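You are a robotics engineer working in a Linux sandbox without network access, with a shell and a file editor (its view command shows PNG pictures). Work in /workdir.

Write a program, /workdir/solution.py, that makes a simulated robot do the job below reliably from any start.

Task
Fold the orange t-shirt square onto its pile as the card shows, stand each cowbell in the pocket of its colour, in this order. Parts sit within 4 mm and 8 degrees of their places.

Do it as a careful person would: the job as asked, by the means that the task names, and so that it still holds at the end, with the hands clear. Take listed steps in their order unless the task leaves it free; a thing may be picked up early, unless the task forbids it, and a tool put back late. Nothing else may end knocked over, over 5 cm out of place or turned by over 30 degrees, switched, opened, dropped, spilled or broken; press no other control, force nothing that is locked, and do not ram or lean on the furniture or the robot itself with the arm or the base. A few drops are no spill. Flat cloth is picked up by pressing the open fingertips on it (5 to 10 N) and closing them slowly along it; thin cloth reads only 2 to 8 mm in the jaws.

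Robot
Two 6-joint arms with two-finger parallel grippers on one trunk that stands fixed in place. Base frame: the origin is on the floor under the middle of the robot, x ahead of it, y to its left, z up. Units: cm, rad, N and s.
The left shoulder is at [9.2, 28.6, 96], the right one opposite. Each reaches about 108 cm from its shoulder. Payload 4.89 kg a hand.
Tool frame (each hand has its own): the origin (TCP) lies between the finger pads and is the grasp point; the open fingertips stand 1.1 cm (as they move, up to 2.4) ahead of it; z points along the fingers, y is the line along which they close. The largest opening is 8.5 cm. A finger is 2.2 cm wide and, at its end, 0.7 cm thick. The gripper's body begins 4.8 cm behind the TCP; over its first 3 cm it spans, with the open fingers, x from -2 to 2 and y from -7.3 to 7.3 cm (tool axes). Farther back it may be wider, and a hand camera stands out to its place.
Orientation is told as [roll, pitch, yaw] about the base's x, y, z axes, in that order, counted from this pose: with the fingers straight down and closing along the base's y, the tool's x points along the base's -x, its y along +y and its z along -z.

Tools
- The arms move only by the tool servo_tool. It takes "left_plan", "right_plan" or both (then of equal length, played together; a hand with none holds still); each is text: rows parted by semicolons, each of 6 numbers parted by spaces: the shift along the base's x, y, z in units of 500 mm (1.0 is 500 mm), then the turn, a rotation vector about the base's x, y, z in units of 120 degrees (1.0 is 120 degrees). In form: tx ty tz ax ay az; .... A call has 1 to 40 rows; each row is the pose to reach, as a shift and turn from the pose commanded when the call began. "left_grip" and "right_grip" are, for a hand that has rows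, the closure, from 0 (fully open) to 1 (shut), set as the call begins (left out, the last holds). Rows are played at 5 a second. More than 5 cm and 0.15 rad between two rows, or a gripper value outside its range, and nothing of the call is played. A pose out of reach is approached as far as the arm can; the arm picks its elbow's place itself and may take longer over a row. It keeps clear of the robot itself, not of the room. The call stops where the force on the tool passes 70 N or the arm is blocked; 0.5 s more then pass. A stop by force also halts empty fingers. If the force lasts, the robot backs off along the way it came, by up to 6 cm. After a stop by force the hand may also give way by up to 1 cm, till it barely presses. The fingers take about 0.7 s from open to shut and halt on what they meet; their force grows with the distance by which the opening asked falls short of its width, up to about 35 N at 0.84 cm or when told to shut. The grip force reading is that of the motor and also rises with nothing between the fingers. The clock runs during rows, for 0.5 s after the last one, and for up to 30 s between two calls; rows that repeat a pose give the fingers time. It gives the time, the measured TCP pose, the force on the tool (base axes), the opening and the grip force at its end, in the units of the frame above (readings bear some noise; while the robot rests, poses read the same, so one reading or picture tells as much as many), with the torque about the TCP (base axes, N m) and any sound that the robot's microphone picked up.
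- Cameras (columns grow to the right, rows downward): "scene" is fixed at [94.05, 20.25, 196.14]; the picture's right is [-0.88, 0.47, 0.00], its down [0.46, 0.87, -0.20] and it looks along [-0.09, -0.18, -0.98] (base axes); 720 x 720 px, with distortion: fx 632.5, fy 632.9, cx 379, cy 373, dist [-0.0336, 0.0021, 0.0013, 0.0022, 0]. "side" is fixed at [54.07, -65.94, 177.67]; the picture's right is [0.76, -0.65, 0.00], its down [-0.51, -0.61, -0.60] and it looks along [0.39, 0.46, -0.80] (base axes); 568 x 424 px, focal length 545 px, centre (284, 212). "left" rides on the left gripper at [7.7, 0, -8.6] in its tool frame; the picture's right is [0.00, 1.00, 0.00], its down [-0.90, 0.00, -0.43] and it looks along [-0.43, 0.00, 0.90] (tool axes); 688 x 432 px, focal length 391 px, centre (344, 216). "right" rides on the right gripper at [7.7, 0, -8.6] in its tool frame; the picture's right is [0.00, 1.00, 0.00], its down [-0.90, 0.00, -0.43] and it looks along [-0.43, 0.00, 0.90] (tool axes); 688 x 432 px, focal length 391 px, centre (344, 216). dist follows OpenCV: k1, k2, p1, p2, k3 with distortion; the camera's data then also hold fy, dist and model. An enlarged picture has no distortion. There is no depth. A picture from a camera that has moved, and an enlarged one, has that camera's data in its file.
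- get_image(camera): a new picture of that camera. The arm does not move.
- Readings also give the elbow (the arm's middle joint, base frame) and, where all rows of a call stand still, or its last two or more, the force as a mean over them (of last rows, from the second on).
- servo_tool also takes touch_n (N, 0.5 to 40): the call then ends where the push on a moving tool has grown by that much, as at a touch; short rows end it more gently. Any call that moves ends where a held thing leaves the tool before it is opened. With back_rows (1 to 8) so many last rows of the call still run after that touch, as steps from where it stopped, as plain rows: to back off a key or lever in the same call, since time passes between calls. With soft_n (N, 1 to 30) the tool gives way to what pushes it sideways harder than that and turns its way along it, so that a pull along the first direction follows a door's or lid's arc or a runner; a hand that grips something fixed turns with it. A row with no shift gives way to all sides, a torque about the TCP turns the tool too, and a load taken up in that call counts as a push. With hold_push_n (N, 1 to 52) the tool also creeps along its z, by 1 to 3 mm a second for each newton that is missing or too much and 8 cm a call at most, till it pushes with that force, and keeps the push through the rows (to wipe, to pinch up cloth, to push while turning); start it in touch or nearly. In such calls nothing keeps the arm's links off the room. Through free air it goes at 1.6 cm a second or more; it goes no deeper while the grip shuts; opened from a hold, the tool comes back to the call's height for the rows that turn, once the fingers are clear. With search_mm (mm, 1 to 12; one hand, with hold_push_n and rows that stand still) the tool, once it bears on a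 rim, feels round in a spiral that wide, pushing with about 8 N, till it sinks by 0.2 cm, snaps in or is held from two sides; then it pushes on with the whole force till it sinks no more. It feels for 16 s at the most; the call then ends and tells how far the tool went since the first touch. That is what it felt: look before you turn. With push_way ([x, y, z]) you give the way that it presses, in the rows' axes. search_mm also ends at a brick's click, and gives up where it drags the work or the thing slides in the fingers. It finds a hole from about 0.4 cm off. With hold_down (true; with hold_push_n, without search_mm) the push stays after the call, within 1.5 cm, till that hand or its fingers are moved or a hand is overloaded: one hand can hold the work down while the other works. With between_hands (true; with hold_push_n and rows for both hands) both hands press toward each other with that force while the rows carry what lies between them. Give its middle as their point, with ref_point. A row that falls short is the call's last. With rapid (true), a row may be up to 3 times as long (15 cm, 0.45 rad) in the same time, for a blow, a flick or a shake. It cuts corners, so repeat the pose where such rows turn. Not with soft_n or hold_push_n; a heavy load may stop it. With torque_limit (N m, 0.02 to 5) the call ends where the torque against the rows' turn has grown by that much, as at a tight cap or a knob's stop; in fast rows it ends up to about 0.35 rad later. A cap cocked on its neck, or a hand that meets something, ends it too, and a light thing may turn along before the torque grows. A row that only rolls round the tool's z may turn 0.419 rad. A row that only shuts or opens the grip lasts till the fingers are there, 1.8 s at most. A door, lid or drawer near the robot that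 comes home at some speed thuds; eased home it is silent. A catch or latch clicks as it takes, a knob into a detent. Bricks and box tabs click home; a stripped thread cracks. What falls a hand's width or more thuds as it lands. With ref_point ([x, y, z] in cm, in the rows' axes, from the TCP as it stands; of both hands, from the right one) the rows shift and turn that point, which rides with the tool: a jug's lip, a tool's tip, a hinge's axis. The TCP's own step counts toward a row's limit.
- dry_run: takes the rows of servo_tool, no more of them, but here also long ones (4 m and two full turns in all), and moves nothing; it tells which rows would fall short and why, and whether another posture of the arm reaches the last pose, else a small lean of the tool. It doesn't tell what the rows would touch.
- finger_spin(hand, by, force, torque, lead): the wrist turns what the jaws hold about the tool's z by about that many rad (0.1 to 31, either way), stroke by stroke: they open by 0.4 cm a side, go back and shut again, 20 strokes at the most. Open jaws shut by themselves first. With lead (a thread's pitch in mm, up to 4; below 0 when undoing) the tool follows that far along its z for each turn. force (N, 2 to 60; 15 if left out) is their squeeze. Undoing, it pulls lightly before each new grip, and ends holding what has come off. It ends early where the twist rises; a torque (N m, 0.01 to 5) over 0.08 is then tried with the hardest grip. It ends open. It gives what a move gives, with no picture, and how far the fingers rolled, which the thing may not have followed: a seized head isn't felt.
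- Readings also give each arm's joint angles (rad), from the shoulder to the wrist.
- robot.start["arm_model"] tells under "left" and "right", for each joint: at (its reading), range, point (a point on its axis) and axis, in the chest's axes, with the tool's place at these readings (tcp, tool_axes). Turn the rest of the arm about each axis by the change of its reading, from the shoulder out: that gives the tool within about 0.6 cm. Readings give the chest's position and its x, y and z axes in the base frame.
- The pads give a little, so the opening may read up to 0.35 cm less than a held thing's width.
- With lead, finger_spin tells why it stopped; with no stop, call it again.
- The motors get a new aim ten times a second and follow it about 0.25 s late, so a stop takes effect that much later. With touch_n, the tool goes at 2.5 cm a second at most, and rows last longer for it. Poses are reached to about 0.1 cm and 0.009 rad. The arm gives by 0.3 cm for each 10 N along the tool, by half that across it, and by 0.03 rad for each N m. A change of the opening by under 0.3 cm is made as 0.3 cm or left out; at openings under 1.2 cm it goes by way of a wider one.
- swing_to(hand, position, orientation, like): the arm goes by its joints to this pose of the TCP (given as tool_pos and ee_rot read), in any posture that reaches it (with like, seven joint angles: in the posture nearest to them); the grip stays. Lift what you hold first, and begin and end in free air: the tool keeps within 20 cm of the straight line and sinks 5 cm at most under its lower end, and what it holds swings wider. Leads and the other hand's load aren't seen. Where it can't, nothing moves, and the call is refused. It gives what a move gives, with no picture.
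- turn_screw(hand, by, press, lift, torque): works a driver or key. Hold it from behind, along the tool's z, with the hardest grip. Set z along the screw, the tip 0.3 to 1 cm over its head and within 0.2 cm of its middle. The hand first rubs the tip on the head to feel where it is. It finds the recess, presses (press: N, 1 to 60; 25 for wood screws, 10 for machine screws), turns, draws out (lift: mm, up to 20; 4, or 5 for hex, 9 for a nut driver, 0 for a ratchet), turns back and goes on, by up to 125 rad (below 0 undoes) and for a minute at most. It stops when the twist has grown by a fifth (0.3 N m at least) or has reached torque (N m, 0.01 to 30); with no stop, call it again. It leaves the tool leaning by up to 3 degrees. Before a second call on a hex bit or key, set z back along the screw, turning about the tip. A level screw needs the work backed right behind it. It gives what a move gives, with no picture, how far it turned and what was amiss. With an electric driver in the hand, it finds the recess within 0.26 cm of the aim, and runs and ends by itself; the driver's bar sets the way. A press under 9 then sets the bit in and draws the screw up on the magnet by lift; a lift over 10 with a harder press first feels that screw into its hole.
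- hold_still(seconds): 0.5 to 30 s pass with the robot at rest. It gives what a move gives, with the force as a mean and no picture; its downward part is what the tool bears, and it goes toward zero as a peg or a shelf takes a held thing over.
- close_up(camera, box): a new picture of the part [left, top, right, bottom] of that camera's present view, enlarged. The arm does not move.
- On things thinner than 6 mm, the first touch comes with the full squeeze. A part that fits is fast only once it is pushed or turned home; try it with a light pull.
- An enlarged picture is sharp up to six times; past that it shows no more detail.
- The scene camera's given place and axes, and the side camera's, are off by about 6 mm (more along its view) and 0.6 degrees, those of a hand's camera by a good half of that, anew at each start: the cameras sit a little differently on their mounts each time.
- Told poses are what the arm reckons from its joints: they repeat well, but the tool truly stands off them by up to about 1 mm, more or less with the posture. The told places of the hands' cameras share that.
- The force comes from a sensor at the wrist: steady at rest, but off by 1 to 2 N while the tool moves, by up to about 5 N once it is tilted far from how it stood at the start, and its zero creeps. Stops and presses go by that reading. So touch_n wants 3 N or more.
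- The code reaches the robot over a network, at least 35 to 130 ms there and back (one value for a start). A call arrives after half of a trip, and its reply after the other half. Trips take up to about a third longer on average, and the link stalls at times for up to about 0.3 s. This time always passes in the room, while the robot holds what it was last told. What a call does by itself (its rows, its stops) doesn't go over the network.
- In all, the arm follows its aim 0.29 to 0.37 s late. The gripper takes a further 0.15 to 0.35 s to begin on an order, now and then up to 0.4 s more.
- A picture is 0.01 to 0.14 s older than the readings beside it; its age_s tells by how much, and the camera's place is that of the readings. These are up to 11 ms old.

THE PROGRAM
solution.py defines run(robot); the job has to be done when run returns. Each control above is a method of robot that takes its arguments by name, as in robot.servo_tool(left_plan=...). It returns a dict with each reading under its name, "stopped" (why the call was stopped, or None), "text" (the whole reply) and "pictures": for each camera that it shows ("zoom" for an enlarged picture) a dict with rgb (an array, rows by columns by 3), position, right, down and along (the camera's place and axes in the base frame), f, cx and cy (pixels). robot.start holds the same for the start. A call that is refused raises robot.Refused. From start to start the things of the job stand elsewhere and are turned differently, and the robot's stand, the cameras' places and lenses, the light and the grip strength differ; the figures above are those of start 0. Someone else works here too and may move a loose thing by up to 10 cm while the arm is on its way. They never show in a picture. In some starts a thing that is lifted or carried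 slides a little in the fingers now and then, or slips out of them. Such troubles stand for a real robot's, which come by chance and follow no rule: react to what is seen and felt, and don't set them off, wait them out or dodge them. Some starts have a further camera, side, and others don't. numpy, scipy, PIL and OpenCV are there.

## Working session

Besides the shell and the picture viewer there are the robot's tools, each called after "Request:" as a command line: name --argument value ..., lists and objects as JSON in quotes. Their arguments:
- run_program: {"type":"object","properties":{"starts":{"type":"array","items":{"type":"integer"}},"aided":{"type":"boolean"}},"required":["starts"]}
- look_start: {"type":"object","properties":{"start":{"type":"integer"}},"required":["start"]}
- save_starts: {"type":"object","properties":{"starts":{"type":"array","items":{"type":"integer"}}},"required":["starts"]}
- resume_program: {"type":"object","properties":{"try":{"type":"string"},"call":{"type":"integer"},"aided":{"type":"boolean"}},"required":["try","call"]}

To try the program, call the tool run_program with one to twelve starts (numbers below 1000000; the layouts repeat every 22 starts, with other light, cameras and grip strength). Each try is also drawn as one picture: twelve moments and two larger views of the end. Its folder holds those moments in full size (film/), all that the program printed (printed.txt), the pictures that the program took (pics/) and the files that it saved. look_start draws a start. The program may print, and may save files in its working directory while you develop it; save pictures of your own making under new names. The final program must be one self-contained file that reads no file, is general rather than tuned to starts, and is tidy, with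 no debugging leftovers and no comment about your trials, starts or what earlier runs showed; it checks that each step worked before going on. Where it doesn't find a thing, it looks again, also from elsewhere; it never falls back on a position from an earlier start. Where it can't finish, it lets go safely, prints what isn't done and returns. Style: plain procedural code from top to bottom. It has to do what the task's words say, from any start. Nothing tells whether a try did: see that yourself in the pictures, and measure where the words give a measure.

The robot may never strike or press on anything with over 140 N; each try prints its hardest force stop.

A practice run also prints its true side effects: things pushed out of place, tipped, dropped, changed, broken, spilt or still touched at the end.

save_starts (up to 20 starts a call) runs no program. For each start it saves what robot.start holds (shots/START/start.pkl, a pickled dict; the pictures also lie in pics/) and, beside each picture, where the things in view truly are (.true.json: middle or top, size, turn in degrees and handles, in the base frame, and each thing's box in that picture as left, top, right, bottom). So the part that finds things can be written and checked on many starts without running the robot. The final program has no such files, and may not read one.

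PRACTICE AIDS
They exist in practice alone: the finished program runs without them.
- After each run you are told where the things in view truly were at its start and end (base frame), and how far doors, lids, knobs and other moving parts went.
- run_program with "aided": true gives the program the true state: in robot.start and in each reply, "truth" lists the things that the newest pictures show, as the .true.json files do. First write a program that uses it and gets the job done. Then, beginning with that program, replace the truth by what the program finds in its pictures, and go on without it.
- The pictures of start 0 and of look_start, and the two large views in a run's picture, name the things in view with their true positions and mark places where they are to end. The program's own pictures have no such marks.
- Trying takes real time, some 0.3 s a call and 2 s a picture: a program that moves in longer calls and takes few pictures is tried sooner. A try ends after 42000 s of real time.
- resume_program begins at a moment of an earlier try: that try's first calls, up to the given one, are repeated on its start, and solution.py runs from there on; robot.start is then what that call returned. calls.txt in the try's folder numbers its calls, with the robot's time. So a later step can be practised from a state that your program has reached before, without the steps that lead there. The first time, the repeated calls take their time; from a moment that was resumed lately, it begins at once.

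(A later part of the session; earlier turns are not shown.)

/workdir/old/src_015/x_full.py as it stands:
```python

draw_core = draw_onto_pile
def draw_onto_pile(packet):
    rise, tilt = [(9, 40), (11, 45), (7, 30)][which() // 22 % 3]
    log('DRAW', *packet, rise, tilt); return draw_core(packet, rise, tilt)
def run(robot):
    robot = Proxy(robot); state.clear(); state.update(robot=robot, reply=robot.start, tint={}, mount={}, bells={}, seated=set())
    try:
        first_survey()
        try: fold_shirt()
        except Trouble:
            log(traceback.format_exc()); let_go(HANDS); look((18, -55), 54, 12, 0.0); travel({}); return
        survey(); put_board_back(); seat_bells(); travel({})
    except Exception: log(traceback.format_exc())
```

```bash
cd /workdir && cat src/e_shirt.py src/f_run.py
```

```text
# ---------------------------------------------------------------- pinching cloth

def level_grips(hand, tips, turn):
    """Ways to get the fingertips to a place, the cheapest first: leaned so that both stay about level, swung round if need be."""
    level, outward = bearing(np.cross(turn[:, 1], UP)), bearing(tips - state["shoulder"][hand])
    ways = []
    for swing, lean, tilt in itertools.product(range(-75, 76, 15), range(-72, 73, 6), (0, 6)):
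        option = leaning(tilt, outward) @ about_z(swing) @ leaning(lean, level) @ turn
        if lean_of(option) < 50 and reaches(hand, tips_at(tips, tips[2], option), 1.3):
            ways.append((abs(swing) + abs(lean) / 2 + 3 * tilt + max(0, lean_of(option) - max(25, lean_of(turn))), option))
    return sorted(ways, key=lambda way: way[0])[:40]


def pinch_poses(grasps, widths):
    """The poses nearest to the wished-for grasps that the arms reach without meeting each other."""
    choices = itertools.product(*(level_grips(hand, *grasp) for hand, grasp in grasps.items()))
    for choice in sorted(choices, key=lambda ways: sum(way[0] for way in ways)):
        poses = {hand: tips_at(tips, tips[2] + 0.011 * lean_of(turn), turn, widths[hand])
                 for (hand, (tips, _)), (_, turn) in zip(grasps.items(), choice)}
        if len(poses) == 1 or arms_apart(poses) > 3.0:
            return poses
    raise Trouble("the shirt lies out of reach")


def pinch(grasps, widths):
    """Presses open fingertips on the cloth and shuts them. A grasp is the point on the cloth and the hand's turn."""
    widths = dict(zip(grasps, widths))
    poses = pinch_poses(grasps, widths)
    travel({hand: shifted(pose, UP * 6) for hand, pose in poses.items()}, widths, hold=2)
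    free = {hand: push_up(hand) for hand in poses}
    move_through([{hand: shifted(pose, UP * 1.5) for hand, pose in poses.items()}, poses], step=3, hold=2)
    for last in (False, False, False, True):
        lack = {hand: 7.0 - (push_up(hand) - free[hand]) for hand in poses}
        poses = {hand: shifted(pose, -UP * 0.03 * lack[hand]) for hand, pose in poses.items()}
        if last or max(lack.values()) < 5.5:
            break
        move_through([poses], hold=2)
    play({hand: [backed(pose, (tips_ahead(0) - tips_ahead(widths[hand])) * share) for share in (0.25, 0.5, 0.75, 1)]
          for hand, pose in poses.items()}, dict.fromkeys(poses, 0.0))
    if max(opening(hand) for hand in poses) > 0.9:
        set_fingers(dict.fromkeys(poses, 0.0))
    if holds_cloth(poses):
        return True
    let_go(poses)
    return False


def holds_cloth(hands):
    return min(opening(hand) for hand in hands) >= 0.1


def let_go(hands, width=3.0):
    """Opens the fingers a little and draws them off the cloth."""
    play({hand: [shifted(state["aim"][hand], UP * 0.06 * row) for row in (1, 2, 3)] for hand in hands}, dict.fromkeys(hands, width))
    move_through([{hand: shifted(backed(state["aim"][hand], 4), UP * rise) for hand in hands} for rise in (2, 8)])


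def draw_cloth(stations, step, hold=1):
    """Carries the held cloth through stations. If it is lost on the way, the hands take the rest back and let go."""
    start = {hand: state["aim"][hand] for hand in stations[0]}
    if move_through(stations, step=step, hold=hold) and holds_cloth(start):
        return True
    passed = np.argmin([sum(np.linalg.norm(station[hand][0] - state["aim"][hand][0]) for hand in start) for station in stations])
    move_through([*stations[:passed][::-1], {hand: shifted(pose, UP) for hand, pose in start.items()}], step=step)
    let_go(start)
    return False


def fold_over(ends, flips, step=3.0, flatness=0.5):
    """Carries the held cloth in an arch to these points and lets go. The hands tip over with it, as far as they have room."""
    def arch(hand, flip):
        start, turn = tips_of(state["aim"][hand]), state["aim"][hand][1]
        way = ends[hand] - start
        while flip > 0 and lean_of(leaning(flip, bearing(-way)) @ turn) > 48:
            flip -= 3
        return [tips_at(start + way * share, start[2] + way[2] * share + 0.3 * (1 - share)
                        + 0.35 * np.linalg.norm(way) * abs(np.sin(np.pi * share)) ** flatness, leaning(flip * share, bearing(-way)) @ turn)
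                for share in (0.04, 0.12, 0.25, 0.5, 0.75, 0.88, 0.96, 1.0)]

    options = [[dict(zip(ends, pair)) for pair in zip(*map(arch, ends, np.multiply(flips, shares)))]
               for shares in ((1, 1), (1, 0.5), (0.5, 1), (1, 0), (0, 1), (0, 0))]
    if not draw_cloth(max(options, key=lambda stations: min(4.0, least_gap(stations[3:]))), step):
        return False
    let_go(ends)
    return True


# ---------------------------------------------------------------- the folding frame
# The shirt is folded in a frame of its own, given as origin and axes: x runs in from the table's edge, and y along
# that edge from the shirt's middle toward its hem. The frame is a mirrored one where the hem lies to the right.

def hands_in(frame):
    """The hand on the hem's side and the hand on the collar's side."""
    return HANDS if np.linalg.det(frame[1]) > 0 else HANDS[::-1]


def table_point(frame, x, y, height=0.0):
    return frame[0] + frame[1] @ (x, y, height)


def placed(frame, pair):
    """A pair of poses in a folding frame, that on the hem's side first, as the hands' poses in the table's frame."""
    return {hand: (table_point(frame, *position), frame[1] @ turn * (1, np.linalg.det(frame[1]), 1))
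            for hand, (position, turn) in zip(hands_in(frame), pair)}


def turned(yaw, forward=0.0, left=0.0):
    """Fingers closing across the bearing yaw, leaned to the left and then away from the table's edge."""
    return leaning(forward, 0) @ leaning(left, 90) @ grip_turn(yaw)


def look_at_shirt(frame, middle, half, height, distance=50):
    """The shirt's outline in a frame; it is sought from higher up and by the other hand if need be."""
    middle = table_point(frame, *middle)[:2]
    hand = nearer_hand(middle)
    for hand, more in ((hand, 0), (hand, 8), (HANDS[hand == "left"], 4)):
        outline = shirt_outline(look(middle, distance + more, 12, bearing(frame[1][:, 0]), hand), middle, half + 2 * more, height)
        if outline is not None:
            return (outline - frame[0][:2]) @ frame[1][:2, :2]
    raise Trouble("the shirt cannot be found")


def check_size(outline, least, most, stage):
    size = np.ptp(outline, axis=0)
    if np.any(size < least) or np.any(size > most):
        raise Trouble("the shirt has not come to lie " + stage)


def edge_line(outline, axis, sign, low, high):
    """The straight line along one side of an outline, as its coordinate on an axis by the other coordinate."""
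    marks = np.arange(low, high, 0.5)
    near = np.abs(outline[:, 1 - axis] - marks[:, None]) < 0.3
    kept = near.any(1)
    if kept.sum() < 6:
        raise Trouble("the shirt doesn't lie as it should")
    values = sign * np.where(near, sign * outline[:, axis], -np.inf).max(1)
    for _ in range(3):
        line = np.poly1d(np.polyfit(marks[kept], values[kept], 1))
        misses = np.abs(values - line(marks))
        kept = misses < max(0.3, np.percentile(misses[kept], 85))
    return line


def extreme(outline, toward):
    """The middle of the part of an outline that lies farthest toward a bearing."""
    ahead = outline @ heading(toward)
    return outline[ahead > ahead.max() - 0.4].mean(0)


# ---------------------------------------------------------------- folding

TUNE = {"shoulder": 16.5, "flap": 4.6, "hem flap": 4.9, "sleeve yaw": 90, "rise": 7.0, "tilt": 30, "pull": 0.6}


def spread_shirt(frame):
    """Lifts the heap by a sleeve and the other shoulder, and draws it over the table's edge so that it lies open."""
    def both(x, height, half, forward, inward=10):
        return placed(frame, [tips_at((x, side * half), height, turned(-90 * side, forward, -inward * side)) for side in (1, -1)])

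    for _ in range(4):
        middle = state["heap"].mean(0)
        heap = shirt_outline(look(middle, 38, 8, hand="right"), middle, 22, 0.8)
        if heap is None or np.linalg.norm(heap.mean(0) - middle) > 5:
            survey_cloth()
            continue
        sleeve, shoulder = heap_ends(heap)
        axis = bearing(shoulder - sleeve)
        grasps = {"left": ((*sleeve, 0.1) + about_z(axis) @ (2.2, -2.1, 0), grip_turn(axis - 3.5, 15)),
                  "right": ((*shoulder, 0.15) + about_z(axis) @ (-1.3, 1.0, 0), grip_turn(axis + 138.5, 15))}
        if pinch(grasps, (5.0, 5.0)) and draw_cloth([
                {hand: shifted(state["aim"][hand], UP * 18) for hand in HANDS}, both(8, 34, 22, 0, 20), both(-6, 32, 22, 0), both(-5, 24, 22, 0),
                both(12, 16, 22, 0), both(29, 11, 22, 20), both(29, 8, 21, 25), both(22, 1, 20, 25)], 4.2, 0):
            let_go(HANDS, 3.5)
            del state["heap"]
            return
    raise Trouble("the shirt cannot be picked up")


def lay_face_down(frame, front):
    """Lifts the shirt by one side, lays it face down along the table's edge and folds that side in, at x = front."""
    def held(pair):
        """A hand whose wrist would roll too far on the way holds the cloth the other way round."""
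        return {hand: (position, turn @ about_z(180 * (abs(wrap(bearing(-frame[1][:, 1]) - bearing(frame[0] - state["shoulder"][hand]))) > 135)))
                for hand, (position, turn) in placed(frame, pair).items()}

    def both(beyond, height, forward):
        """Both hands at this height; at beyond = 0 the crease lies in its place."""
        return held([tips_at((front + beyond - flap, 1 + half * side), height, turned(-90, forward)) for flap, side in zip(flaps, (1, -1))])

    for attempt in range(3):
        outline = look_at_shirt(frame, (18, 0), 30, 0.4)
        check_size(outline, (22, 38), (46, 54), "spread out")
        collar = outline[outline[:, 0] > outline[:, 0].max() - 2.5, 1]
        out = np.clip((collar.max() + collar.min()) / 2, -2, 2) + TUNE["shoulder"]
        hem = extreme(outline[outline[:, 0] < outline[:, 0].min() + 9], 135) + (1.4 + 0.3 * attempt, -0.7 - 0.3 * attempt)
        shoulder = np.array([edge_line(outline, 0, 1, out - 3, out + 2)(out) - 1.8 - 0.4 * attempt, out])
        flaps, half = (TUNE["hem flap"], TUNE["flap"]), 19.9 - 0.27 * (TUNE["shoulder"] - 15)
        if not pinch(held([((*hem, 0.05), grip_turn(0, 33)), ((*shoulder, -0.05), grip_turn(0, 12))]), (3.5, 4.5)):
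            continue
        stations = [{hand: shifted(state["aim"][hand], UP * 10) for hand in HANDS}]
        for share, height, spread in ((0.25, 23, 15), (0.6, 36, 16.5), (1.0, 44, 17)):
            middle = (hem + shoulder) / 2 * (1 - share) + np.array([18, 1]) * share
            apart, turn = spread * heading(180 - 90 * share), grip_turn(-90 * share)
            stations.append(held([tips_at(middle + apart, height, leaning(25 * (1 - share), 0) @ turn),
                                  tips_at(middle - apart, height, leaning(20 * (1 - share), 45) @ turn)]))
        stations += [both(15.6, 44, 0)] + [both(37.6, 43, 55)] * 6
        stations += [both(*station) for station in ((38.6, 34.5, 55), (21.6, 17, 45), (4, 4, 45), (0, 1.3, 45))]
        ends = [table_point(frame, front + flaps[0], half - 0.3, 1.3), table_point(frame, front + flaps[1], 1 - half, 1.3)]
        if draw_cloth(stations, 4.1, 0) and fold_over(dict(zip(hands_in(frame), ends)), (85, 85), 2.0):
            return
    raise Trouble("the spread shirt cannot be picked up")


def fold_far_side(frame):
    """Folds the far side and its sleeve in, by the hem's corner and the sleeve's tip."""
    for attempt in range(3):
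        outline = look_at_shirt(frame, (18, 0), 30, 0.4)
        check_size(outline, (25, 39), (40, 51), "face down with one side folded in")
        collar, hem = outline[:, 1].min(), outline[:, 1].max()
        near = edge_line(outline, 0, -1, collar + 9, hem - 3)
        side = edge_line(outline, 0, 1, hem - 14, hem - 4.5)(hem - 2.5)
        hem = edge_line(outline, 1, 1, side - 13, side - 1.5)
        inset = 0.75 + 0.4 * attempt
        corner, tip = np.array([side - inset, hem(side - 1) - 1.3]), extreme(outline, 0) - inset * heading(TUNE["sleeve yaw"] - 90)
        grasps = placed(frame, [((*corner, 0.0), grip_turn(-90)), ((*tip, -0.05), grip_turn(TUNE["sleeve yaw"]))])
        if not pinch(grasps, (3.5, 3.5)):
            continue
        ends = {}
        for hand, place in zip(grasps, (corner, tip)):
            closing = frame[1][:, :2].T @ state["aim"][hand][1][:, 1]
            held = place - 1.75 * closing * np.sign(closing[0]) - (0.5 * abs(closing[1]), 0)
            x = 2 * (near(held[1]) + FOLDED[1] - 0.8) - held[0] - TUNE["pull"]
            ends[hand] = table_point(frame, x, held[1] + (place is corner) * (hem(x) - hem(side - 1)) / 2, 1.4)
        if fold_over(ends, (45, 45)):
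            return
    raise Trouble("the shirt's far side cannot be picked up")


def fold_in_half(frame):
    """Brings collar and hem together with the collar on top, which turns the print up."""
    def strain(pair):
        """How badly the way to the hem suits the arms when the hands take the collar's corners in this order."""
        stations = [placed(frame, [tips_at((x, y + shift), 0, turn) for (x, y, _), turn in pair]) for shift in (0, 20, 40)]
        return max(extra_lean(hand, station[hand]) for station in stations for hand in HANDS) + 8 * max(0, 4 - least_gap(stations))

    for attempt in range(4):
        outline = look_at_shirt(frame, (13, 0), 28, 0.6, 46)
        check_size(outline, (14, 39), (24, 51), "in a strip")
        collar, hem = outline[:, 1].min(), outline[:, 1].max()
        near, far = edge_line(outline, 0, -1, collar + 9, hem - 3), edge_line(outline, 0, 1, collar + 16, hem - 3)
        middle, width = (near + far) / 2, 4.2 + 0.3 * attempt
        corners = [((x, outline[np.abs(outline[:, 0] - x) < 1.1, 1].min() - 0.7 + width / 2, 0.1), leaning(7, 90) @ grip_turn(0, lean))
                   for x, lean in ((far(collar + 3) - 1.9, 8), (near(collar + 3) + 2.6 + 0.3 * attempt, 38))]
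        pair = min(corners, corners[::-1], key=strain)
        if not pinch(placed(frame, pair), (width, width)):
            continue
        ends = {}
        for hand, ((x, y, _), _) in zip(hands_in(frame), pair):
            end = hem - 1.0 - (y + width / 2 - collar)
            ends[hand] = table_point(frame, x + middle(end) - middle(y), end, 2.4)
        if fold_over(ends, (42, 42), flatness=0.8):
            return
    raise Trouble("the shirt's collar cannot be picked up")


# ---------------------------------------------------------------- onto the pile

def find_pile(height=PILE_HEIGHT):
    for distance in (42, 54):
        middle = state["pile"][0]
        pile = pile_rectangle(look(middle, distance, 8, hand="right"), middle, height)
        if pile is not None:
            state["pile"] = pile
            if np.linalg.norm(pile[0] - middle) < 5:
                return
    if pile is None:
        raise Trouble("the pile cannot be found")


def slide_pile(goal, height):
    """Presses the right hand's open fingertips on the pile, slides it along the table and sees where it has got to."""
    for _ in range(3):
        middle = state["pile"][0]
        if np.linalg.norm(goal - middle) < 2.0:
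            return
        outward = bearing(middle + goal - 2 * state["shoulder"]["right"][:2])
        places = [place - 2 * heading(outward) for place in (middle, goal)]
        turns = [grip_turn(outward, lean) for lean in range(0, 52, 3)]
        turn = next((turn for turn in turns if all(reaches("right", tips_at(place, height, turn, OPEN)) for place in places)), None)
        if turn is None:
            raise Trouble("the pile is out of reach")
        travel({"right": tips_at(places[0], height + 3.5, turn, OPEN)}, {"right": OPEN})
        move("right", [tips_at(places[0], PILE_HEIGHT - 1, turn, OPEN)], step=0.5, touch_n=7)
        move("right", [shifted(state["aim"]["right"], (*(goal - middle), 0))], step=1.5, hold=1, hold_push_n=9, push_way=[0, 0, -1])
        move("right", [shifted(state["aim"]["right"], UP * 8)], step=2)
        state["pile"] = goal, *state["pile"][1:]
        find_pile(height)
    if np.linalg.norm(goal - state["pile"][0]) > 4.0:
        raise Trouble("the pile does not slide to where it should")


def trailing_pose(middle, yaw, lead, height, tilt):
    """The right hand at the right side of a folded shirt whose collar points to the bearing yaw."""
    return tips_at(middle - lead * heading(yaw + 90), height, leaning(tilt, yaw + 90) @ grip_turn(yaw))


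def pile_berth(packet):
    """Where the pile has to be for the right hand to lay the shirt on it; if it can, the pile stays where it is."""
    middle, yaw, _ = state["pile"]
    for place in np.linspace(middle, (14, packet[0][1]), 40):
        if extra_lean("right", trailing_pose(place, yaw, 7, 8, TUNE["tilt"])) < 21:
            return place
    raise Trouble("the pile is out of reach")


def approach(start):
    """The curve on which the folded shirt comes to the pile's left side: its places and the collar's bearings."""
    middle, yaw, _ = state["pile"]
    bend = middle + 0.55 * np.linalg.norm(start - middle) * heading(yaw + 90)
    shares = np.linspace(0, 1, 13)[:, None]
    places = (1 - shares) ** 2 * start + 2 * shares * (1 - shares) * bend + shares ** 2 * middle
    return places, np.array([bearing(way) + 90 for way in (1 - shares) * (bend - start) + shares * (middle - bend)])


def pressing_poses(middle, yaw, height, slant):
    """Both shut hands on opposite corners of the folded shirt; slant is the bearing of the left one from the collar's."""
    return {hand: tips_at(middle + 8.2 * side * heading(yaw + slant), height,
                          leaning(12, yaw + slant + 90 + 90 * side) @ grip_turn(yaw + slant - 95 - 90 * side))
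            for hand, side in SIDE.items()}


def turn_folded_shirt(packet, leftmost):
    """Presses on two corners of the folded shirt and slides it round, to where its way to the pile begins."""
    def strain(middle, yaw, slant):
        poses = pressing_poses(middle, yaw, 1, slant)
        return max(extra_lean(hand, poses[hand]) for hand in HANDS) + 8 * max(0, 4 - least_gap([poses]))

    pile = state["pile"]
    starts = [start for start in grid(30, 2.0)[:, :2] + packet[0]
              if 14 < start[0] < 27 and start[1] < leftmost and start[1] > pile[0][1] and to_rectangle(start, *pile) > 16]
    slant = 50 if packet[1] > -20 else 130
    start = min(starts, key=lambda start: abs(wrap(approach(start)[1][0] - pile[1])) / 2 + np.linalg.norm(start - pile[0]) / 3
                + strain(start, approach(start)[1][0], slant))
    yaw = approach(start)[1][0]
    travel(pressing_poses(*packet[:2], 8, slant), dict.fromkeys(HANDS, 0.0))
    move_through([pressing_poses(*packet[:2], 1.6, slant)], step=3)
    play({hand: [state["aim"][hand]] * 6 for hand in HANDS}, hold_push_n=10)
    height = np.mean([tips_of(state["aim"][hand])[2] for hand in HANDS])
    move_through([pressing_poses(packet[0] + (start - packet[0]) * share, packet[1] + wrap(yaw - packet[1]) * share, height, slant)
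                  for share in np.linspace(0, 1, 7)[1:]], step=1.8, hold=1, hold_push_n=10)
    move_through([{hand: shifted(state["aim"][hand], UP * 9) for hand in HANDS}], step=3)
    return start, yaw


def draw_onto_pile(packet):
    """Pinches the folded shirt's right side, trails it onto the pile and lays that side down on the pile's edge."""
    middle, yaw, half = packet
    rise, tilt = TUNE["rise"], TUNE["tilt"]
    if not pinch({"right": (np.array([*(middle - (half[1] - 1.7) * heading(yaw + 90)), 0.6]), grip_turn(yaw))}, [5.0]):
        return False
    last = half[1] - 2.8
    lead = last - 0.3 * rise
    places, yaws = approach(middle)
    way = [trailing_pose(middle, yaw, half[1] - 2, 2.5, 0), trailing_pose(middle, yaw, half[1] - 2.2, 0.7 * rise, 0.6 * tilt)]
    for place, yaw in zip(places[2:], yaws[2:]):
        climbed = np.clip((24 - np.linalg.norm(place - places[-1])) / 9, 0, 1)
        way.append(trailing_pose(place, yaw, lead, rise + PILE_HEIGHT * climbed, tilt))
    for share in (0.6, 0.3, 0.0):
        way.append(trailing_pose(place, yaw, last + (lead - last) * share ** 2, PILE_HEIGHT + 1.6 + (rise - 1.6) * share, tilt))
    if not draw_cloth([{"right": pose} for pose in way], 2.5):
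        return False
    let_go(["right"])
    return True


def overhang():
    """How far the stack stands out beyond the pile's own edges: at the collar, the left, the hem and the right."""
    middle, yaw, half = state["pile"]
    view = plan_view(look(middle, 42, 8, hand="right"), middle, 30, PILE_HEIGHT + 0.5, 5)
    parts = blobs(opened(cloth_mask(view), 7), 1)
    if not parts:
        raise Trouble("the pile cannot be found")
    local = (outline_of(view, parts[0]) - middle) @ about_z(yaw)[:2, :2]
    return np.concatenate([local.max(0) - half, -local.min(0) - half])


def nudge(toward, distance):
    """Pinches the shirt on the pile at the side that faces a bearing and draws it that way."""
    middle, yaw, half = state["pile"]
    edge = half[round(wrap(toward - yaw) / 90) % 2] - distance
    if pinch({"right": (np.array([*(middle + (edge - 1.7) * heading(toward)), PILE_HEIGHT + 0.6]), grip_turn(wrap(toward + 90, 180)))}, [4.5]):
        pose = state["aim"]["right"]
        if draw_cloth([{"right": shifted(pose, (*share * (distance - 1.0) * heading(toward), rise))} for share, rise in ((0, 1.2), (1, 1.2), (1, 0.8))], 1.0):
            let_go(["right"])


def put_on_pile(frame):
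    """Turns the folded shirt the way the pile lies and draws it onto that. A pile too far off is fetched and put back."""
    def folded_shirt(middle, yaw):
        outline = look_at_shirt((np.zeros(3), np.eye(3)), middle, 20, 1.0, 42)
        packet = rectangle_of(outline, yaw)
        check_size(np.array([-packet[2], packet[2]]), FOLDED - 4, FOLDED + 6, "folded in half")
        return packet

    packet = folded_shirt(table_point(frame, 12, 9)[:2], bearing(frame[1][:, 1]))
    find_pile()
    home = state["pile"][0]
    slide_pile(pile_berth(packet), PILE_HEIGHT)
    fetched = np.linalg.norm(state["pile"][0] - home) > 1.5
    middle, yaw = turn_folded_shirt(packet, frame[0][1] + 6)
    find_pile()
    if not any(draw_onto_pile(folded_shirt(middle, yaw)) for _ in range(3)):
        raise Trouble("the folded shirt cannot be drawn onto its pile")
    for last in (False, False, True):
        out = overhang()
        side = np.argmax(out)
        if last or out[side] < 2.3:
            break
        nudge(state["pile"][1] + 90 * side + 180, out[side] - 0.5)
    if fetched:
        slide_pile(home, PILE_HEIGHT + 2)
    if out[side] > 2.5:
        print("Not done well: the shirt stands out over its pile by %.1f cm." % out[side])


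# ---------------------------------------------------------------- the job

def folding_frame(line, mirror):
    return np.array([0.0, line, 0.0]), np.diag([1.0, mirror, 1.0])


def choose_workplace():
    """The folding frame in which the arms reach all parts of the shirt best, and the crease's distance from the edge."""
    mirror = -1 if bearing(state["axes"][0]) < -20 else 1

    def strain(line):
        frame = folding_frame(line, mirror)
        hem, neck = ((state["shoulder"][hand] - frame[0]) @ frame[1][:, :2] for hand in hands_in(frame))

        def beyond(shoulder, x, y, gain=0):
            """How far a place lies out of reach for a hand that gains so much by leaning along x."""
            return max(0.0, np.hypot(max(0, abs(x - shoulder[0]) - gain), y - shoulder[1]) - 91)

        collar = min(beyond(hem, 18, -21, 3) + beyond(neck, 4, 18, 12) + beyond(hem, 18, 18, 3),
                     1 + beyond(hem, 4, -21, 12) + beyond(neck, 18, 18, 7) + beyond(neck, 18, -21, 3))
        return (beyond(neck, 27, 17, 9) + beyond(hem, 27, 21) / 2 + beyond(neck, 35, -9) / 3 + collar
                + max(0.0, line + 54) / 3 + abs(hem[1] + neck[1]) / 40)

    line = min(np.arange(box(*state["pile"], 0)[:, 1].max() + 28, -29, 0.5), key=strain)
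    return folding_frame(line, mirror), 2.6 if strain(line) < 5 else 1.8


def fold_shirt():
    frame, front = choose_workplace()
    clear_area((table_point(frame, 14, 0)[:2] - (0, 2), 0.0, np.array([24, 27.5])))
    spread_shirt(folding_frame(frame[0][1], 1))
    lay_face_down(frame, front)
    fold_far_side(frame)
    fold_in_half(frame)
    put_on_pile(frame)


def run(robot):
    state.clear()
    state.update(robot=robot, reply=robot.start, tint={}, mount={}, bells={}, seated=set())
    first_survey()
    fold_shirt()
    survey()
    put_board_back()
    seat_bells()
    travel({})
```

```bash
cd /workdir && cat src/z_dev.py src/x_log.py src/x_full.py; cat mock2.py
```

```text
# ================================================================ dev only
import os, sys, time, pickle, traceback, builtins
LOG = open('log.txt', 'a')
DEV = {'n': 0, 't0': time.time(), 'shots': [], 'truth': {}, 'img': 0}
def log(*a):
    LOG.write(' '.join(str(np.round(x, 2).tolist()) if isinstance(x, (np.ndarray, float, np.floating)) else str(x) for x in a) + '\n'); LOG.flush()
def print(*a):
    log('PRINT', *a); builtins.print(*a)
def which(): return int(os.getcwd().split('start')[-1].split('_')[0])
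def callers():
    f = sys._getframe(2); out = []
    while f:
        n = f.f_code.co_name
        if n in ('run', 'run_core'): break
        if n not in ('call', 'play', 'move', 'move_through', '<genexpr>', '<dictcomp>', '<listcomp>', '<lambda>', 'take', 'take_core', 'wrapped'): out.append(n)
        f = f.f_back
    return '<'.join(out[:3])
def note_truth(r):
    t = r.get('truth')
    if t:
        if isinstance(t, dict): t = t['things']
        DEV['last_truth'] = t
        for x in t:
            n = x['name']
            if 'folded' in n: n = 'pile%d' % (x['centre'][2] > 76)
            DEV['truth'][n] = x
def tf(p): return (state['axes'].T @ (np.array([p[0], p[1], p[2] if len(p) > 2 else 74.]) - state['origin']))
def true(name):
    t = DEV['truth'][name]; return tf(t['centre']), t.get('yaw', 0) - bearing(state['axes'][:, 0]), t.get('tilt', 0)
class Proxy:
    def __init__(s, r): s.r = r; s.start = r.start; s.Refused = r.Refused; note_truth(r.start)
    def __getattr__(s, name):
        def call(**k):
            try: r = getattr(s.r, name)(**k)
            except s.r.Refused as e:
                log('REFUSED', callers(), str(e)[:300])
                if 'push_way' not in k: raise
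                del k['push_way']; r = getattr(s.r, name)(**k)
            DEV['n'] += 1; note_truth(r)
            if name in ('servo_tool', 'hold_still'):
                keep = state['reply']; state['reply'] = r
                hs = [h for h in HANDS if h + '_plan' in k] or HANDS
                extra = [l[:140] for l in r['text'].splitlines() if any(w in l for w in ('reach', 'clear', 'short', 'sound', 'body', 'heard'))]
                log('%03d' % DEV['n'], callers(), 't=%.1f' % r['time'], 'real=%d' % (time.time() - DEV['t0']), ('STOP ' + str(r['stopped'])[:50]) if r['stopped'] else '', extra or '',
                    *['| %s %s F%s w%.2f g%.0f' % (h[0], np.round(tips_of(measured(h), min(8.5, max(0, opening(h)))), 1).tolist(), np.round(r[h + '_contact_force'], 1).tolist(), opening(h), r[h + '_finger_force']) for h in hs])
                state['reply'] = keep
            return r
        return call
take_core = take
def take(camera, *a, **k):
    shot = take_core(camera, *a, **k); DEV['shot'] = shot
    DEV['shots'].append(dict(n=DEV['n'], by=callers(), tag=DEV.get('tag'), shot={k: v for k, v in shot.items() if k != 'rgb'}, truth=dict(DEV['truth']), origin=state['origin'], axes=state['axes'],
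                             tint=dict(state['tint']), mount=dict(state['mount']), reply={k: v for k, v in state['reply'].items() if k not in ('pictures', 'truth', 'text')}))
    pickle.dump(DEV['shots'], open('shots.pkl', 'wb'))
    return shot
def draw(name, view, marks=(), lines=()):
    o = view['rgb'].copy(); p0 = view['places'][0, 0]; sc = view['scale']
    P = lambda q: (int(round((q[1] - p0[1]) * sc)), int(round((q[0] - p0[0]) * sc)))
    for L in lines:
        cv2.polylines(o, [np.array([P(q) for q in L], np.int32)], True, (0, 255, 0), 1)
    for q in marks: cv2.circle(o, P(q), 3, (255, 0, 255), -1)
    o = np.ascontiguousarray(o[::-1, ::-1]); H, W = o.shape[:2]
    for g in range(-150, 100, 5):
        u, v = W - 1 - P((g, g))[0], H - 1 - P((g, g))[1]
        cv2.line(o, (u, H - 7), (u, H), (255, 255, 255), 1); cv2.line(o, (0, v), (7, v), (255, 255, 255), 1)
        if g % 10 == 0: cv2.putText(o, str(g), (u - 10, H - 10), 0, 0.35, (255, 255, 255), 1); cv2.putText(o, str(g), (9, v + 4), 0, 0.35, (255, 255, 255), 1)
    DEV['img'] += 1; cv2.imwrite('s%02d_%s.jpg' % (DEV['img'], name), o[..., ::-1])

def wrap_log(name, show):
    f = globals()[name]
    def wrapped(*a, **k):
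        r = f(*a, **k)
        try: show(r, *a, **k)
        except Exception as e: log('showfail', name, repr(e))
        return r
    globals()[name] = wrapped
def tb(c):
    try: return true(c + ' cowbell')
    except KeyError: return np.full(3, np.nan), 0, 0
wrap_log('survey', lambda r, *a: log('SURVEY board', state['board'][0], state['board'][1], *['%s%s%s' % (c[:3], np.round(bell_place(p), 1).tolist(), '' if stands(p) else ' LYING') for c, p in state['bells'].items()], 'seated', len(state['seated'])))
wrap_log('choose_workplace', lambda r: log('WORKPLACE', r[0][0][1], np.linalg.det(r[0][1]), r[1], 'pile', *state['pile'], TUNE))
wrap_log('carry_bell', lambda r, c, *a, **k: log('CARRIED', c, r, k))
wrap_log('lower_bell', lambda r, *a: log('LOWER', r))
wrap_log('pick_bell', lambda r, c, g: log('PICK', c, None if r is None else (r[0], round(lean_of(r[1][1])), r[2], np.round(bell_place(r[3]), 1).tolist())))
def show_held(r, shot, hand, exp):
    c = min(COLOURS, key=lambda c: np.linalg.norm(tb(c)[0] - r[0] - 2.9 * UP)); t = tb(c); R = measured(hand)[1]
    log('HELD', c, 'fit-exp', (r[0] - exp[0]) @ R, 'swing', np.degrees(Rotation.from_matrix(R.T @ r[1] @ exp[1].T @ R).as_rotvec()[1]), 'true-exp', (t[0] - exp[0] - 2.9 * exp[1][:, 2]) @ R, 'tilt', t[2],
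        'true-fit', (t[0] - r[0] - 2.9 * r[1][:, 2]) @ R, 'board true-fit', (true('prize board')[0][:2] - state['board'][0]) @ R[:2] if 'prize board' in DEV['truth'] else '')
wrap_log('held_bell', show_held)
wrap_log('check_pockets', lambda r: log('CHECK', r, sorted(state['seated'])))

def shirt_truth():
    t = DEV['truth'].get('orange t-shirt')
    return '' if t is None else str({k: np.round(tf(v) if np.ndim(v) == 1 and len(v) == 3 and k != 'size' else [tf(q) for q in v] if np.ndim(v) == 2 else v, 1).tolist() for k, v in t.items() if k not in ('name', 'box') and not isinstance(v, (str, dict))})
def shirt_size():
    t = DEV['truth'].get('orange t-shirt')
    return '' if t is None else str(t.get('size'))
def pile_truth():
    return ' '.join('%s %s %.0f' % (n, np.round(true(n)[0], 1).tolist(), wrap(true(n)[1] + 90, 180)) for n in ('pile0', 'pile1') if n in DEV['truth'])
def keep_marks(r, grasps, widths):
    if DEV['shots']: DEV['shots'][-1].setdefault('marks', []).extend([(h, np.array(grasps[h][0])[:2], r[h][1], widths[h]) for h in r]); pickle.dump(DEV['shots'], open('shots.pkl', 'wb'))
wrap_log('pinch_poses', keep_marks)
wrap_log('pinch', lambda r, grasps, widths: log('PINCH', callers(), r, *['%s %s lean %.0f w%.2f' % (h[0], np.round(g[0], 1).tolist(), lean_of(state['aim'][h][1]), opening(h)) for h, g in grasps.items()]))
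def keep_outline(r, *a, **k):
    DEV['shots'][-1]['outline'] = r; DEV['shots'][-1]['args'] = a[1:]; pickle.dump(DEV['shots'], open('shots.pkl', 'wb'))
wrap_log('shirt_outline', keep_outline)
wrap_log('look_at_shirt', lambda r, *a, **k: log('SHIRT', callers(), 'x', r[:, 0].min(), r[:, 0].max(), 'y', r[:, 1].min(), r[:, 1].max(), 'area', cv2.contourArea(r.astype(np.float32)), 'rect', *rectangle_of(r), 'TRUE', shirt_size()))
wrap_log('find_pile', lambda r, *a: log('PILE', *state['pile'], pile_truth()))
wrap_log('turn_folded_shirt', lambda r, p, l: log('TURN', *p, '->', *r))
wrap_log('overhang', lambda r: log('OVERHANG', r, pile_truth(), shirt_truth()))
wrap_log('slide_pile', lambda r, goal, h: log('SLIDEPILE', goal, *state['pile'], pile_truth()))
wrap_log('draw_onto_pile', lambda r, p: log('DRAW', *p, r))
wrap_log('nudge', lambda r, *a: log('NUDGE', *a))

A, B, C = {'shoulder': 15, 'flap': 3.5}, {}, {'shoulder': 17.5, 'flap': 5.05}
def V(base, yaw, rise, tilt): return dict(base, **{'sleeve yaw': yaw, 'rise': rise, 'tilt': tilt})
VAR = {1584: V(B, 90, 7, 30), 1585: V(A, 90, 5.5, 30), 1588: V(C, 90, 4.5, 25), 1589: V(B, 45, 5.5, 35), 1591: V(A, 45, 4.5, 30), 1592: V(B, 90, 5.5, 30),
       1593: V(C, 45, 7, 35), 1602: V(C, 90, 5.5, 25), 1604: V(B, 90, 4.5, 35), 1587: V(B, 90, 5.5, 30), 1597: V(B, 90, 5.5, 30), 1601: V(B, 90, 5.5, 30)}
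def peek(place, yaw, hand=None, distance=36, slant=58):
    DEV['tag'] = 'peek'
    try: look(place, distance, slant, yaw, hand)
    except Trouble: log('peek failed')
    DEV['tag'] = None
def after(name, fn):
    f = globals()[name]
    def wrapped(*a): r = f(*a); fn(r, *a); return r
    globals()[name] = wrapped
after('fold_far_side', lambda r, frame: np.linalg.det(frame[1]) > 0 and peek(table_point(frame, 12, -6)[:2], 0.0, 'right'))
after('fold_in_half', lambda r, frame: np.linalg.det(frame[1]) > 0 and peek(table_point(frame, 12, 10)[:2], 0.0))
after('put_on_pile', lambda r, frame: peek(state['pile'][0], None, 'right', 34, 50))
def run(robot):
    robot = Proxy(robot); state.clear(); state.update(robot=robot, reply=robot.start, tint={}, mount={}, bells={}, seated=set())
    TUNE.update(VAR.get(which(), {}))
    try:
        first_survey()
        try: fold_shirt()
        except Trouble:
            log(traceback.format_exc()); let_go(HANDS); look((18, -55), 54, 12, 0.0); travel({}); return
        survey(); put_board_back(); seat_bells(); travel({})
    except Exception: log(traceback.format_exc())
"""offline audit with idealised perception: python3 mock2.py [-v] [-b] starts"""
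import sys,os,time,traceback,numpy as np,cv2
from mock import Mock,K,R0,Rot
from dev_util import load,tile,save
PARTS='a_base b_see c_find d_things e_shirt f_run'.split()
if '-d' in sys.argv: PARTS+=['z_dev','x_log','x_full']; os.makedirs('/workdir/tmp/mock_start5',exist_ok=True); os.chdir('/workdir/tmp/mock_start5'); open('log.txt','w')
def dense(P): 
    P=np.array(P+P[:1],float); r=np.concatenate([[0],np.cumsum(np.linalg.norm(np.diff(P,axis=0),axis=1))]); t=np.arange(0,r[-1],.15); return np.stack([np.interp(t,r,P[:,i]) for i in(0,1)],1)
def go(k,verbose,bells_only):
    G={}; exec(compile(''.join(open('/workdir/src/%s.py'%p).read() for p in PARTS),'core','exec'),G); st=G['state']; m=Mock(k); T=m.T; g=type('g',(),G)
    W={}; ev=[]
    def tf(n): t=T[n]; return (st['axes'].T@(np.array(t['centre'])-st['origin']))[:2],t['yaw']-g.bearing(st['axes'][:,0]) if 'yaw' in t else 0
    def init():
        if W: return
        W['board']=tf('prize board'); W['home']=W['board']; W['bells']={c:g.bell_pose(*tf(c+' cowbell')) for c in g.COLOURS}; W['bells0']=dict(W['bells']); W['heap']=tf('orange t-shirt')[0]; W['held']=None; W['stage']=0
        PILES={0:(19,-99,14),3:(15,-98,-7),4:(21,-101,-2),5:(15,-97,9),6:(18,-92,10),7:(18,-95,-10),9:(18,-100,0),13:(22,-89,20),14:(20,-85,5),15:(18,-102,0),16:(20,-88,0),17:(20,-95,0),19:(18,-94,0),21:(18,-91,0)}
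        n=[n for n in T if 'folded' in n]; W['pile']=(tf(n[0])[0],g.wrap(tf(n[0])[1]+90,180),np.array([10.9,9.1])) if n else (np.array(PILES[k%22][:2],float),PILES[k%22][2],np.array([10.9,9.1]))
    def inview(sh,p): uv=g.pixels(sh,np.array([*p,2.])); return 15<uv[0]<673 and 15<uv[1]<(420 if abs(uv[0]-344)<110 else 265)
    def spot_board(sh): init(); return W['board'] if inview(sh,W['board'][0]) else None
    def near(p): return min(W['bells'],key=lambda c:np.linalg.norm(g.bell_place(W['bells'][c])-p))
    G.update(note_mount=lambda *a:None,table_edge=(lambda f:lambda v,a:f(v,a) if 'left' not in st['tint'] and 'right' not in st['tint'] else (0.,0.))(G['table_edge']),spot_board=spot_board,fit_board=lambda *a:W['board'],pocket_colours=lambda *a:list(g.COLOURS),
      spot_bell=lambda sh,c,*a:(1,W['bells'][c]) if inview(sh,g.bell_place(W['bells'][c])) else (0,None),spot_bell_on_board=lambda *a:(0,None),fit_bell=lambda sh,p,*a:(1,W['bells'][near(p)]),bell_colour=lambda sh,pose:near(g.bell_place(pose)),held_bell=lambda sh,h,e:e,
      pile_rectangle=lambda *a:W['pile'],overhang=lambda *a:np.zeros(4))
    nt=G['note_tint']; G['note_tint']=lambda sh,*a:nt(sh,*a) if sh['camera']=='scene' else st['tint'].update({sh['camera']:0})
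    circle=lambda c,r:np.array([c+r*g.heading(a) for a in range(0,360,4)])
    G['cloth_bodies']=lambda sh:[dense(g.box(*W['pile'],0)[:,:2].tolist()),circle(W['heap'],9)]
    th={0:0,3:4,4:41,8:26,10:-2,11:-5,13:9,14:37,16:10,18:38,19:15,21:20}.get(k%22,20)
    G['heap_ends']=lambda o:(W['heap']+12*g.heading(90+th),W['heap']+11*g.heading(th-83))
    def shirt(sh,middle,half,h):
        s=W['stage']
        if s==0: return circle(W['heap'],10)
        fr,F=W['line']; tb=lambda P:P@fr[1][:2,:2].T+fr[0][:2]
        if s==1: return tb(dense([(4,15.5),(21,16),(22,22),(28,17),(32,7),(34,6),(33,0),(34,-6),(32,-7),(28,-17),(22,-22),(21,-16),(4,-16.5)]))
        if s==2: return tb(dense([(0,22),(25,22),(25.5,-2),(30,-2),(33.5,-9),(23,-18),(14,-21),(2,-21),(0,-18)])+(F,0))
        if s==3: return tb(dense([(0,22),(17.5,22),(17.5,-18),(14,-21),(3,-21),(0,-18)])+(F,0))
        if s==4: return tb(dense([(0,22),(18.5,22),(18.5,0),(0,0)])+(F,0))
        return dense(g.box(*W['turned'],np.array([11,9.2]),0)[:,:2].tolist())
    G['shirt_outline']=shirt
    def after(name,fn):
        f=G[name]
        def w(*a,**kw): r=f(*a,**kw); fn(r,*a); return r
        G[name]=w
    for i,n in enumerate(['spread_shirt','lay_face_down','fold_far_side','fold_in_half']): after(n,lambda r,*a,i=i:W.update(stage=i+1))
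    after('turn_folded_shirt',lambda r,*a:(W.update(stage=5,turned=r),ev.append('start %s yaw %.0f (pile %.0f, %.0f cm)'%(np.round(r[0]).tolist(),r[1],W['pile'][1],np.linalg.norm(r[0]-W['pile'][0])))))
    after('choose_workplace',lambda r:(W.update(line=r),ev.append('line %.1f m%d front %.1f'%(r[0][0][1],np.linalg.det(r[0][1]),r[1]))))
    after('clear_area',lambda r,*a:W.update(cleared=(W['board'],dict(W['bells'])),area=a[0]))
    after('carry_bell',lambda r,c,*a:ev.append(c[:2]+('' if r else '!')))
    after('slide_board',lambda r,goal:ev.append('board'))
    after('pinch_poses',lambda r,gr,w:ev.append('P'+'/'.join('%s%d'%(h[0],g.lean_of(x[1]))+('>%d,%d'%(g.lean_of(r[h][1]),g.wrap(g.bearing(r[h][1][:,1])-g.bearing(x[1][:,1]))) if g.angle_between(x,r[h])>1 else '') for h,x in gr.items())))
    sp=G['slide_pile']
    def sp2(goal,h):
        if np.linalg.norm(goal-W['pile'][0])>=2: ev.append('PILE%s'%np.round(goal-W['pile'][0]).tolist()); W['pile']=(goal,*W['pile'][1:])
        return sp(goal,h)
    G['slide_pile']=sp2
    servo=m.servo_tool
    def pose(h): p,R=m.P[h]; return st['axes'].T@(p-st['origin']),st['axes'].T@R@R0
    def servo2(**kw):
        before={h:pose(h) for h in m.P}; w0=dict(m.w); servo(**kw); stopped=None
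        for h in m.P:
            H=W.get('held')
            if H and H[0]==h:
                if m.w[h]>H[2]+.2 and h+'_grip' in kw: W['held']=None
                else:
                    m.w[h]=H[2]
                    if H[1]=='board':
                        b=g.carried((np.array([*W['board'][0],0]),g.about_z(W['board'][1])),before[h],pose(h)); W['board']=(b[0][:2],W['board'][1]+g.wrap(g.bearing(b[1][:,0])-W['board'][1]))
                    else:
                        b=g.carried(W['bells'][H[1]],before[h],pose(h)); fl=1.8 if g.to_rectangle(b[0][:2],*W['board'],g.BOARD_HALF)<0 else 0
                        if b[0][2]<fl-.01: m.P[h]=(m.P[h][0]+[0,0,fl-b[0][2]],m.P[h][1]); b=g.shifted(b,g.UP*(fl-b[0][2])); stopped='touch'
                        W['bells'][H[1]]=b
            elif W and m.w[h]<w0[h]-.5:
                p=pose(h)[0]; c=near(p[:2]); caller=[f.name for f in traceback.extract_stack()]
                if 'pick_bell' in caller and p[2]<7: W['held']=(h,c,2.0 if w0[h]<5 else 3.0); m.w[h]=W['held'][2]
                elif 'slide_board' in caller and p[2]<4: W['held']=(h,'board',6.5); m.w[h]=6.5
        return m.rep(stopped=stopped,**{h+'_contact_force':[0,0,7. if g.tips_of(pose(h))[2]<1.5 else 0] for h in m.P})
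    m.servo_tool=servo2
    if bells_only:
        for n in('spread_shirt','lay_face_down','fold_far_side','fold_in_half','put_on_pile'): G[n]=lambda *a:st.pop('heap',0)
    t=time.time(); err=''
    G['print']=lambda *a:ev.append('PRINT '+' '.join(map(str,a)))
    try: G['run'](m)
    except Exception as e: err=repr(e) if isinstance(e,G['Trouble']) else traceback.format_exc()[-700:]
    print('== %d sim %.0f s, %d calls, cpu %.0f:'%(k,m.t,m.n,time.time()-t),' '.join(ev),err)
    for i in m.issues[:(99 if verbose else 5)]: print('     ',i[:150])
    im=np.full((240,400,3),60,np.uint8); P=lambda q:(np.stack([10-np.asarray(q)[...,1],72-np.asarray(q)[...,0]],-1)*3).astype(np.int32)
    poly=lambda q,c:cv2.polylines(im,[P(q)],True,c,1)
    poly(g.box((34,-61),0,(34,61),0),(200,200,200)); poly(g.box(*W['pile'],0),(255,128,0)); poly(circle(W['heap'],10),(255,128,0)); poly(g.box(*W['home'],g.BOARD_HALF,0),(120,120,120))
    if 'area' in W: poly(g.box(*W['area'],0),(0,200,0))
    b,bs=W.get('cleared',(W['board'],W['bells'])); poly(g.box(*b,g.BOARD_HALF,0),(255,255,0))
    for c in bs: poly(circle(g.bell_place(bs[c]),1.7),(255,255,255)); poly([g.bell_place(bs[c]),g.bell_place(W['bells0'][c])],(120,120,255))
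    if 'turned' in W: poly(g.box(*W['turned'],(11,9),0),(255,0,255))
    cv2.putText(im,str(k),(5,15),0,.5,(255,255,0)); return im
if __name__=='__main__':
    A=sys.argv[1:]; save('/workdir/tmp/a.jpg',tile([go(int(k),'-v' in A,'-b' in A) for k in A if k[0]!='-'],5))
```

```bash
cd /workdir && ls runs/016_start1597/film runs/016_start1601/film; grep -nE 'lay_face|PINCH|SHIRT|SURVEY|WORKPLACE|Trouble' runs/016_start1601/log.txt | cut -c1-220 | tail -32
```

```text
runs/016_start1597/film:
00_0s.png
01_20s.png
02_37s.png
03_57s.png
04_78s.png
05_95s.png
06_126s.png
07_152s.png
08_181s.png
09_212s.png
10_256s.png
11_297s.png

runs/016_start1601/film:
00_0s.png
01_19s.png
02_39s.png
03_57s.png
04_77s.png
05_93s.png
06_122s.png
07_149s.png
08_183s.png
09_218s.png
10_264s.png
11_302s.png
2:SURVEY board [14.7, -16.35] 0.48 gol[10.2, -40.1] red[5.0, -34.2] sil[27.2, -15.6] gre[24.8, -38.7] blu[6.6, -16.1] seated 0
4:WORKPLACE -35.51 -1.0 1.8 pile [16.43, -93.64] -4.4 [10.9, 9.32] {'shoulder': 16.5, 'flap': 4.6, 'hem flap': 4.9, 'sleeve yaw': 90, 'rise': 5.5, 'tilt': 30, 'pull': 0.6}
18:SURVEY board [14.73, -16.33] 0.48 gol[41.8, -39.0] red[5.0, -34.2] sil[27.3, -15.6] gre[24.8, -38.7] blu[6.6, -16.1] seated 0
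33:SURVEY board [14.65, -16.35] 0.48 gol[41.8, -39.0] sil[27.2, -15.6] gre[24.7, -38.7] blu[6.5, -16.1] red[49.2, -32.7] seated 0
48:SURVEY board [14.7, -16.33] 0.48 gol[41.8, -39.0] gre[24.7, -38.7] blu[6.6, -16.1] red[49.2, -32.7] sil[50.8, -16.1] seated 0
63:SURVEY board [14.7, -16.33] 0.48 gol[41.9, -39.0] gre[42.0, -34.3] blu[6.5, -16.1] red[49.2, -32.7] sil[50.7, -16.2] seated 0
78:SURVEY board [14.67, -16.35] 0.48 gol[41.7, -39.0] gre[41.9, -34.4] blu[4.0, -5.7] red[49.2, -32.7] sil[50.7, -16.2] seated 0
89:SURVEY board [42.83, -16.52] 0.8 gol[41.8, -39.0] gre[42.0, -34.3] blu[4.1, -5.7] red[49.2, -32.7] sil[50.7, -16.2] seated 0
94:PINCH spread_shirt<fold_shirt True l [8.2, -61.5, 0.1] lean 27 w0.39 r [22.7, -75.0, 0.2] lean 19 w0.21
99:SHIRT lay_face_down<fold_shirt x 3.33 36.33 y -22.67 21.67 area 1042.06 rect [19.82, -0.55] 0.9 [16.44, 22.16] TRUE None
100:096 travel<pinch<lay_face_down t=235.3 real=1249   | l [29.1, -52.1, 6.2] F[-0.3, 0.1, 0.7] w4.47 g0 | r [5.2, -48.7, 6.4] F[-0.4, -0.7, 0.3] w3.48 g0
101:097 pinch<lay_face_down<fold_shirt t=237.0 real=1332   | l [29.1, -52.1, 0.8] F[-0.9, 0.5, 10.7] w4.55 g2 | r [5.3, -48.7, 0.8] F[-0.7, -1.1, 9.8] w3.51 g1
102:098 pinch<lay_face_down<fold_shirt t=238.6 real=1430   | l [29.1, -52.1, 0.8] F[-1.1, 0.6, 9.4] w0.57 g23 | r [5.3, -48.7, 0.8] F[-0.6, 1.1, 8.6] w0.23 g34
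103:PINCH lay_face_down<fold_shirt True r [5.2, -48.7, 0.0] lean 33 w0.23 l [29.1, -52.1, -0.0] lean 18 w0.57
104:099 draw_cloth<lay_face_down<fold_shirt t=247.3 real=1866   | l [24.4, -17.3, 22.9] F[8.6, -9.6, 1.4] w0.47 g21 | r [24.4, -55.5, 22.9] F[-9.7, 8.6, 0.4] w0.23 g34
105:100 draw_cloth<lay_face_down<fold_shirt t=250.1 real=1954   | l [-2.7, -17.4, 1.5] F[9.4, -9.6, 0.9] w0.47 g20 | r [-2.9, -55.6, 1.2] F[-9.5, 9.2, 1.0] w0.23 g33
106:101 draw_cloth<fold_over<lay_face_down t=254.0 real=2085   | l [6.5, -17.3, 1.4] F[6.2, -5.3, -0.4] w0.44 g34 | r [6.8, -54.5, 1.4] F[-7.7, 6.3, -0.5] w0.23 g34
107:102 let_go<fold_over<lay_face_down t=256.3 real=2155   | l [6.4, -17.0, 1.5] F[-0.2, 0.3, 0.8] w3.04 g0 | r [6.7, -54.7, 1.4] F[-2.5, 0.7, 0.1] w2.99 g0
108:103 let_go<fold_over<lay_face_down t=257.9 real=2178   | l [9.0, -17.0, 12.6] F[-0.2, 0.4, -0.5] w3.04 g0 | r [9.3, -54.0, 12.5] F[-2.2, 1.0, -1.3] w3.04 g0
110:SHIRT fold_far_side<fold_shirt x 0.83 34.17 y -24.17 20.67 area 921.64 rect [12.52, -4.06] 29.29 [17.37, 19.66] TRUE None
114:PINCH fold_far_side<fold_shirt True r [19.5, -55.4, 0.0] lean 0 w0.21 l [33.2, -28.3, -0.0] lean 0 w0.23
119:SHIRT fold_in_half<fold_shirt x 3.83 32.83 y -17.83 23.5 area 676.14 rect [17.71, 2.83] -30.39 [9.73, 22.41] TRUE None
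134:    raise Trouble("the shirt has not come to lie " + stage)
135:<run_path>.Trouble: the shirt has not come to lie in a strip
```

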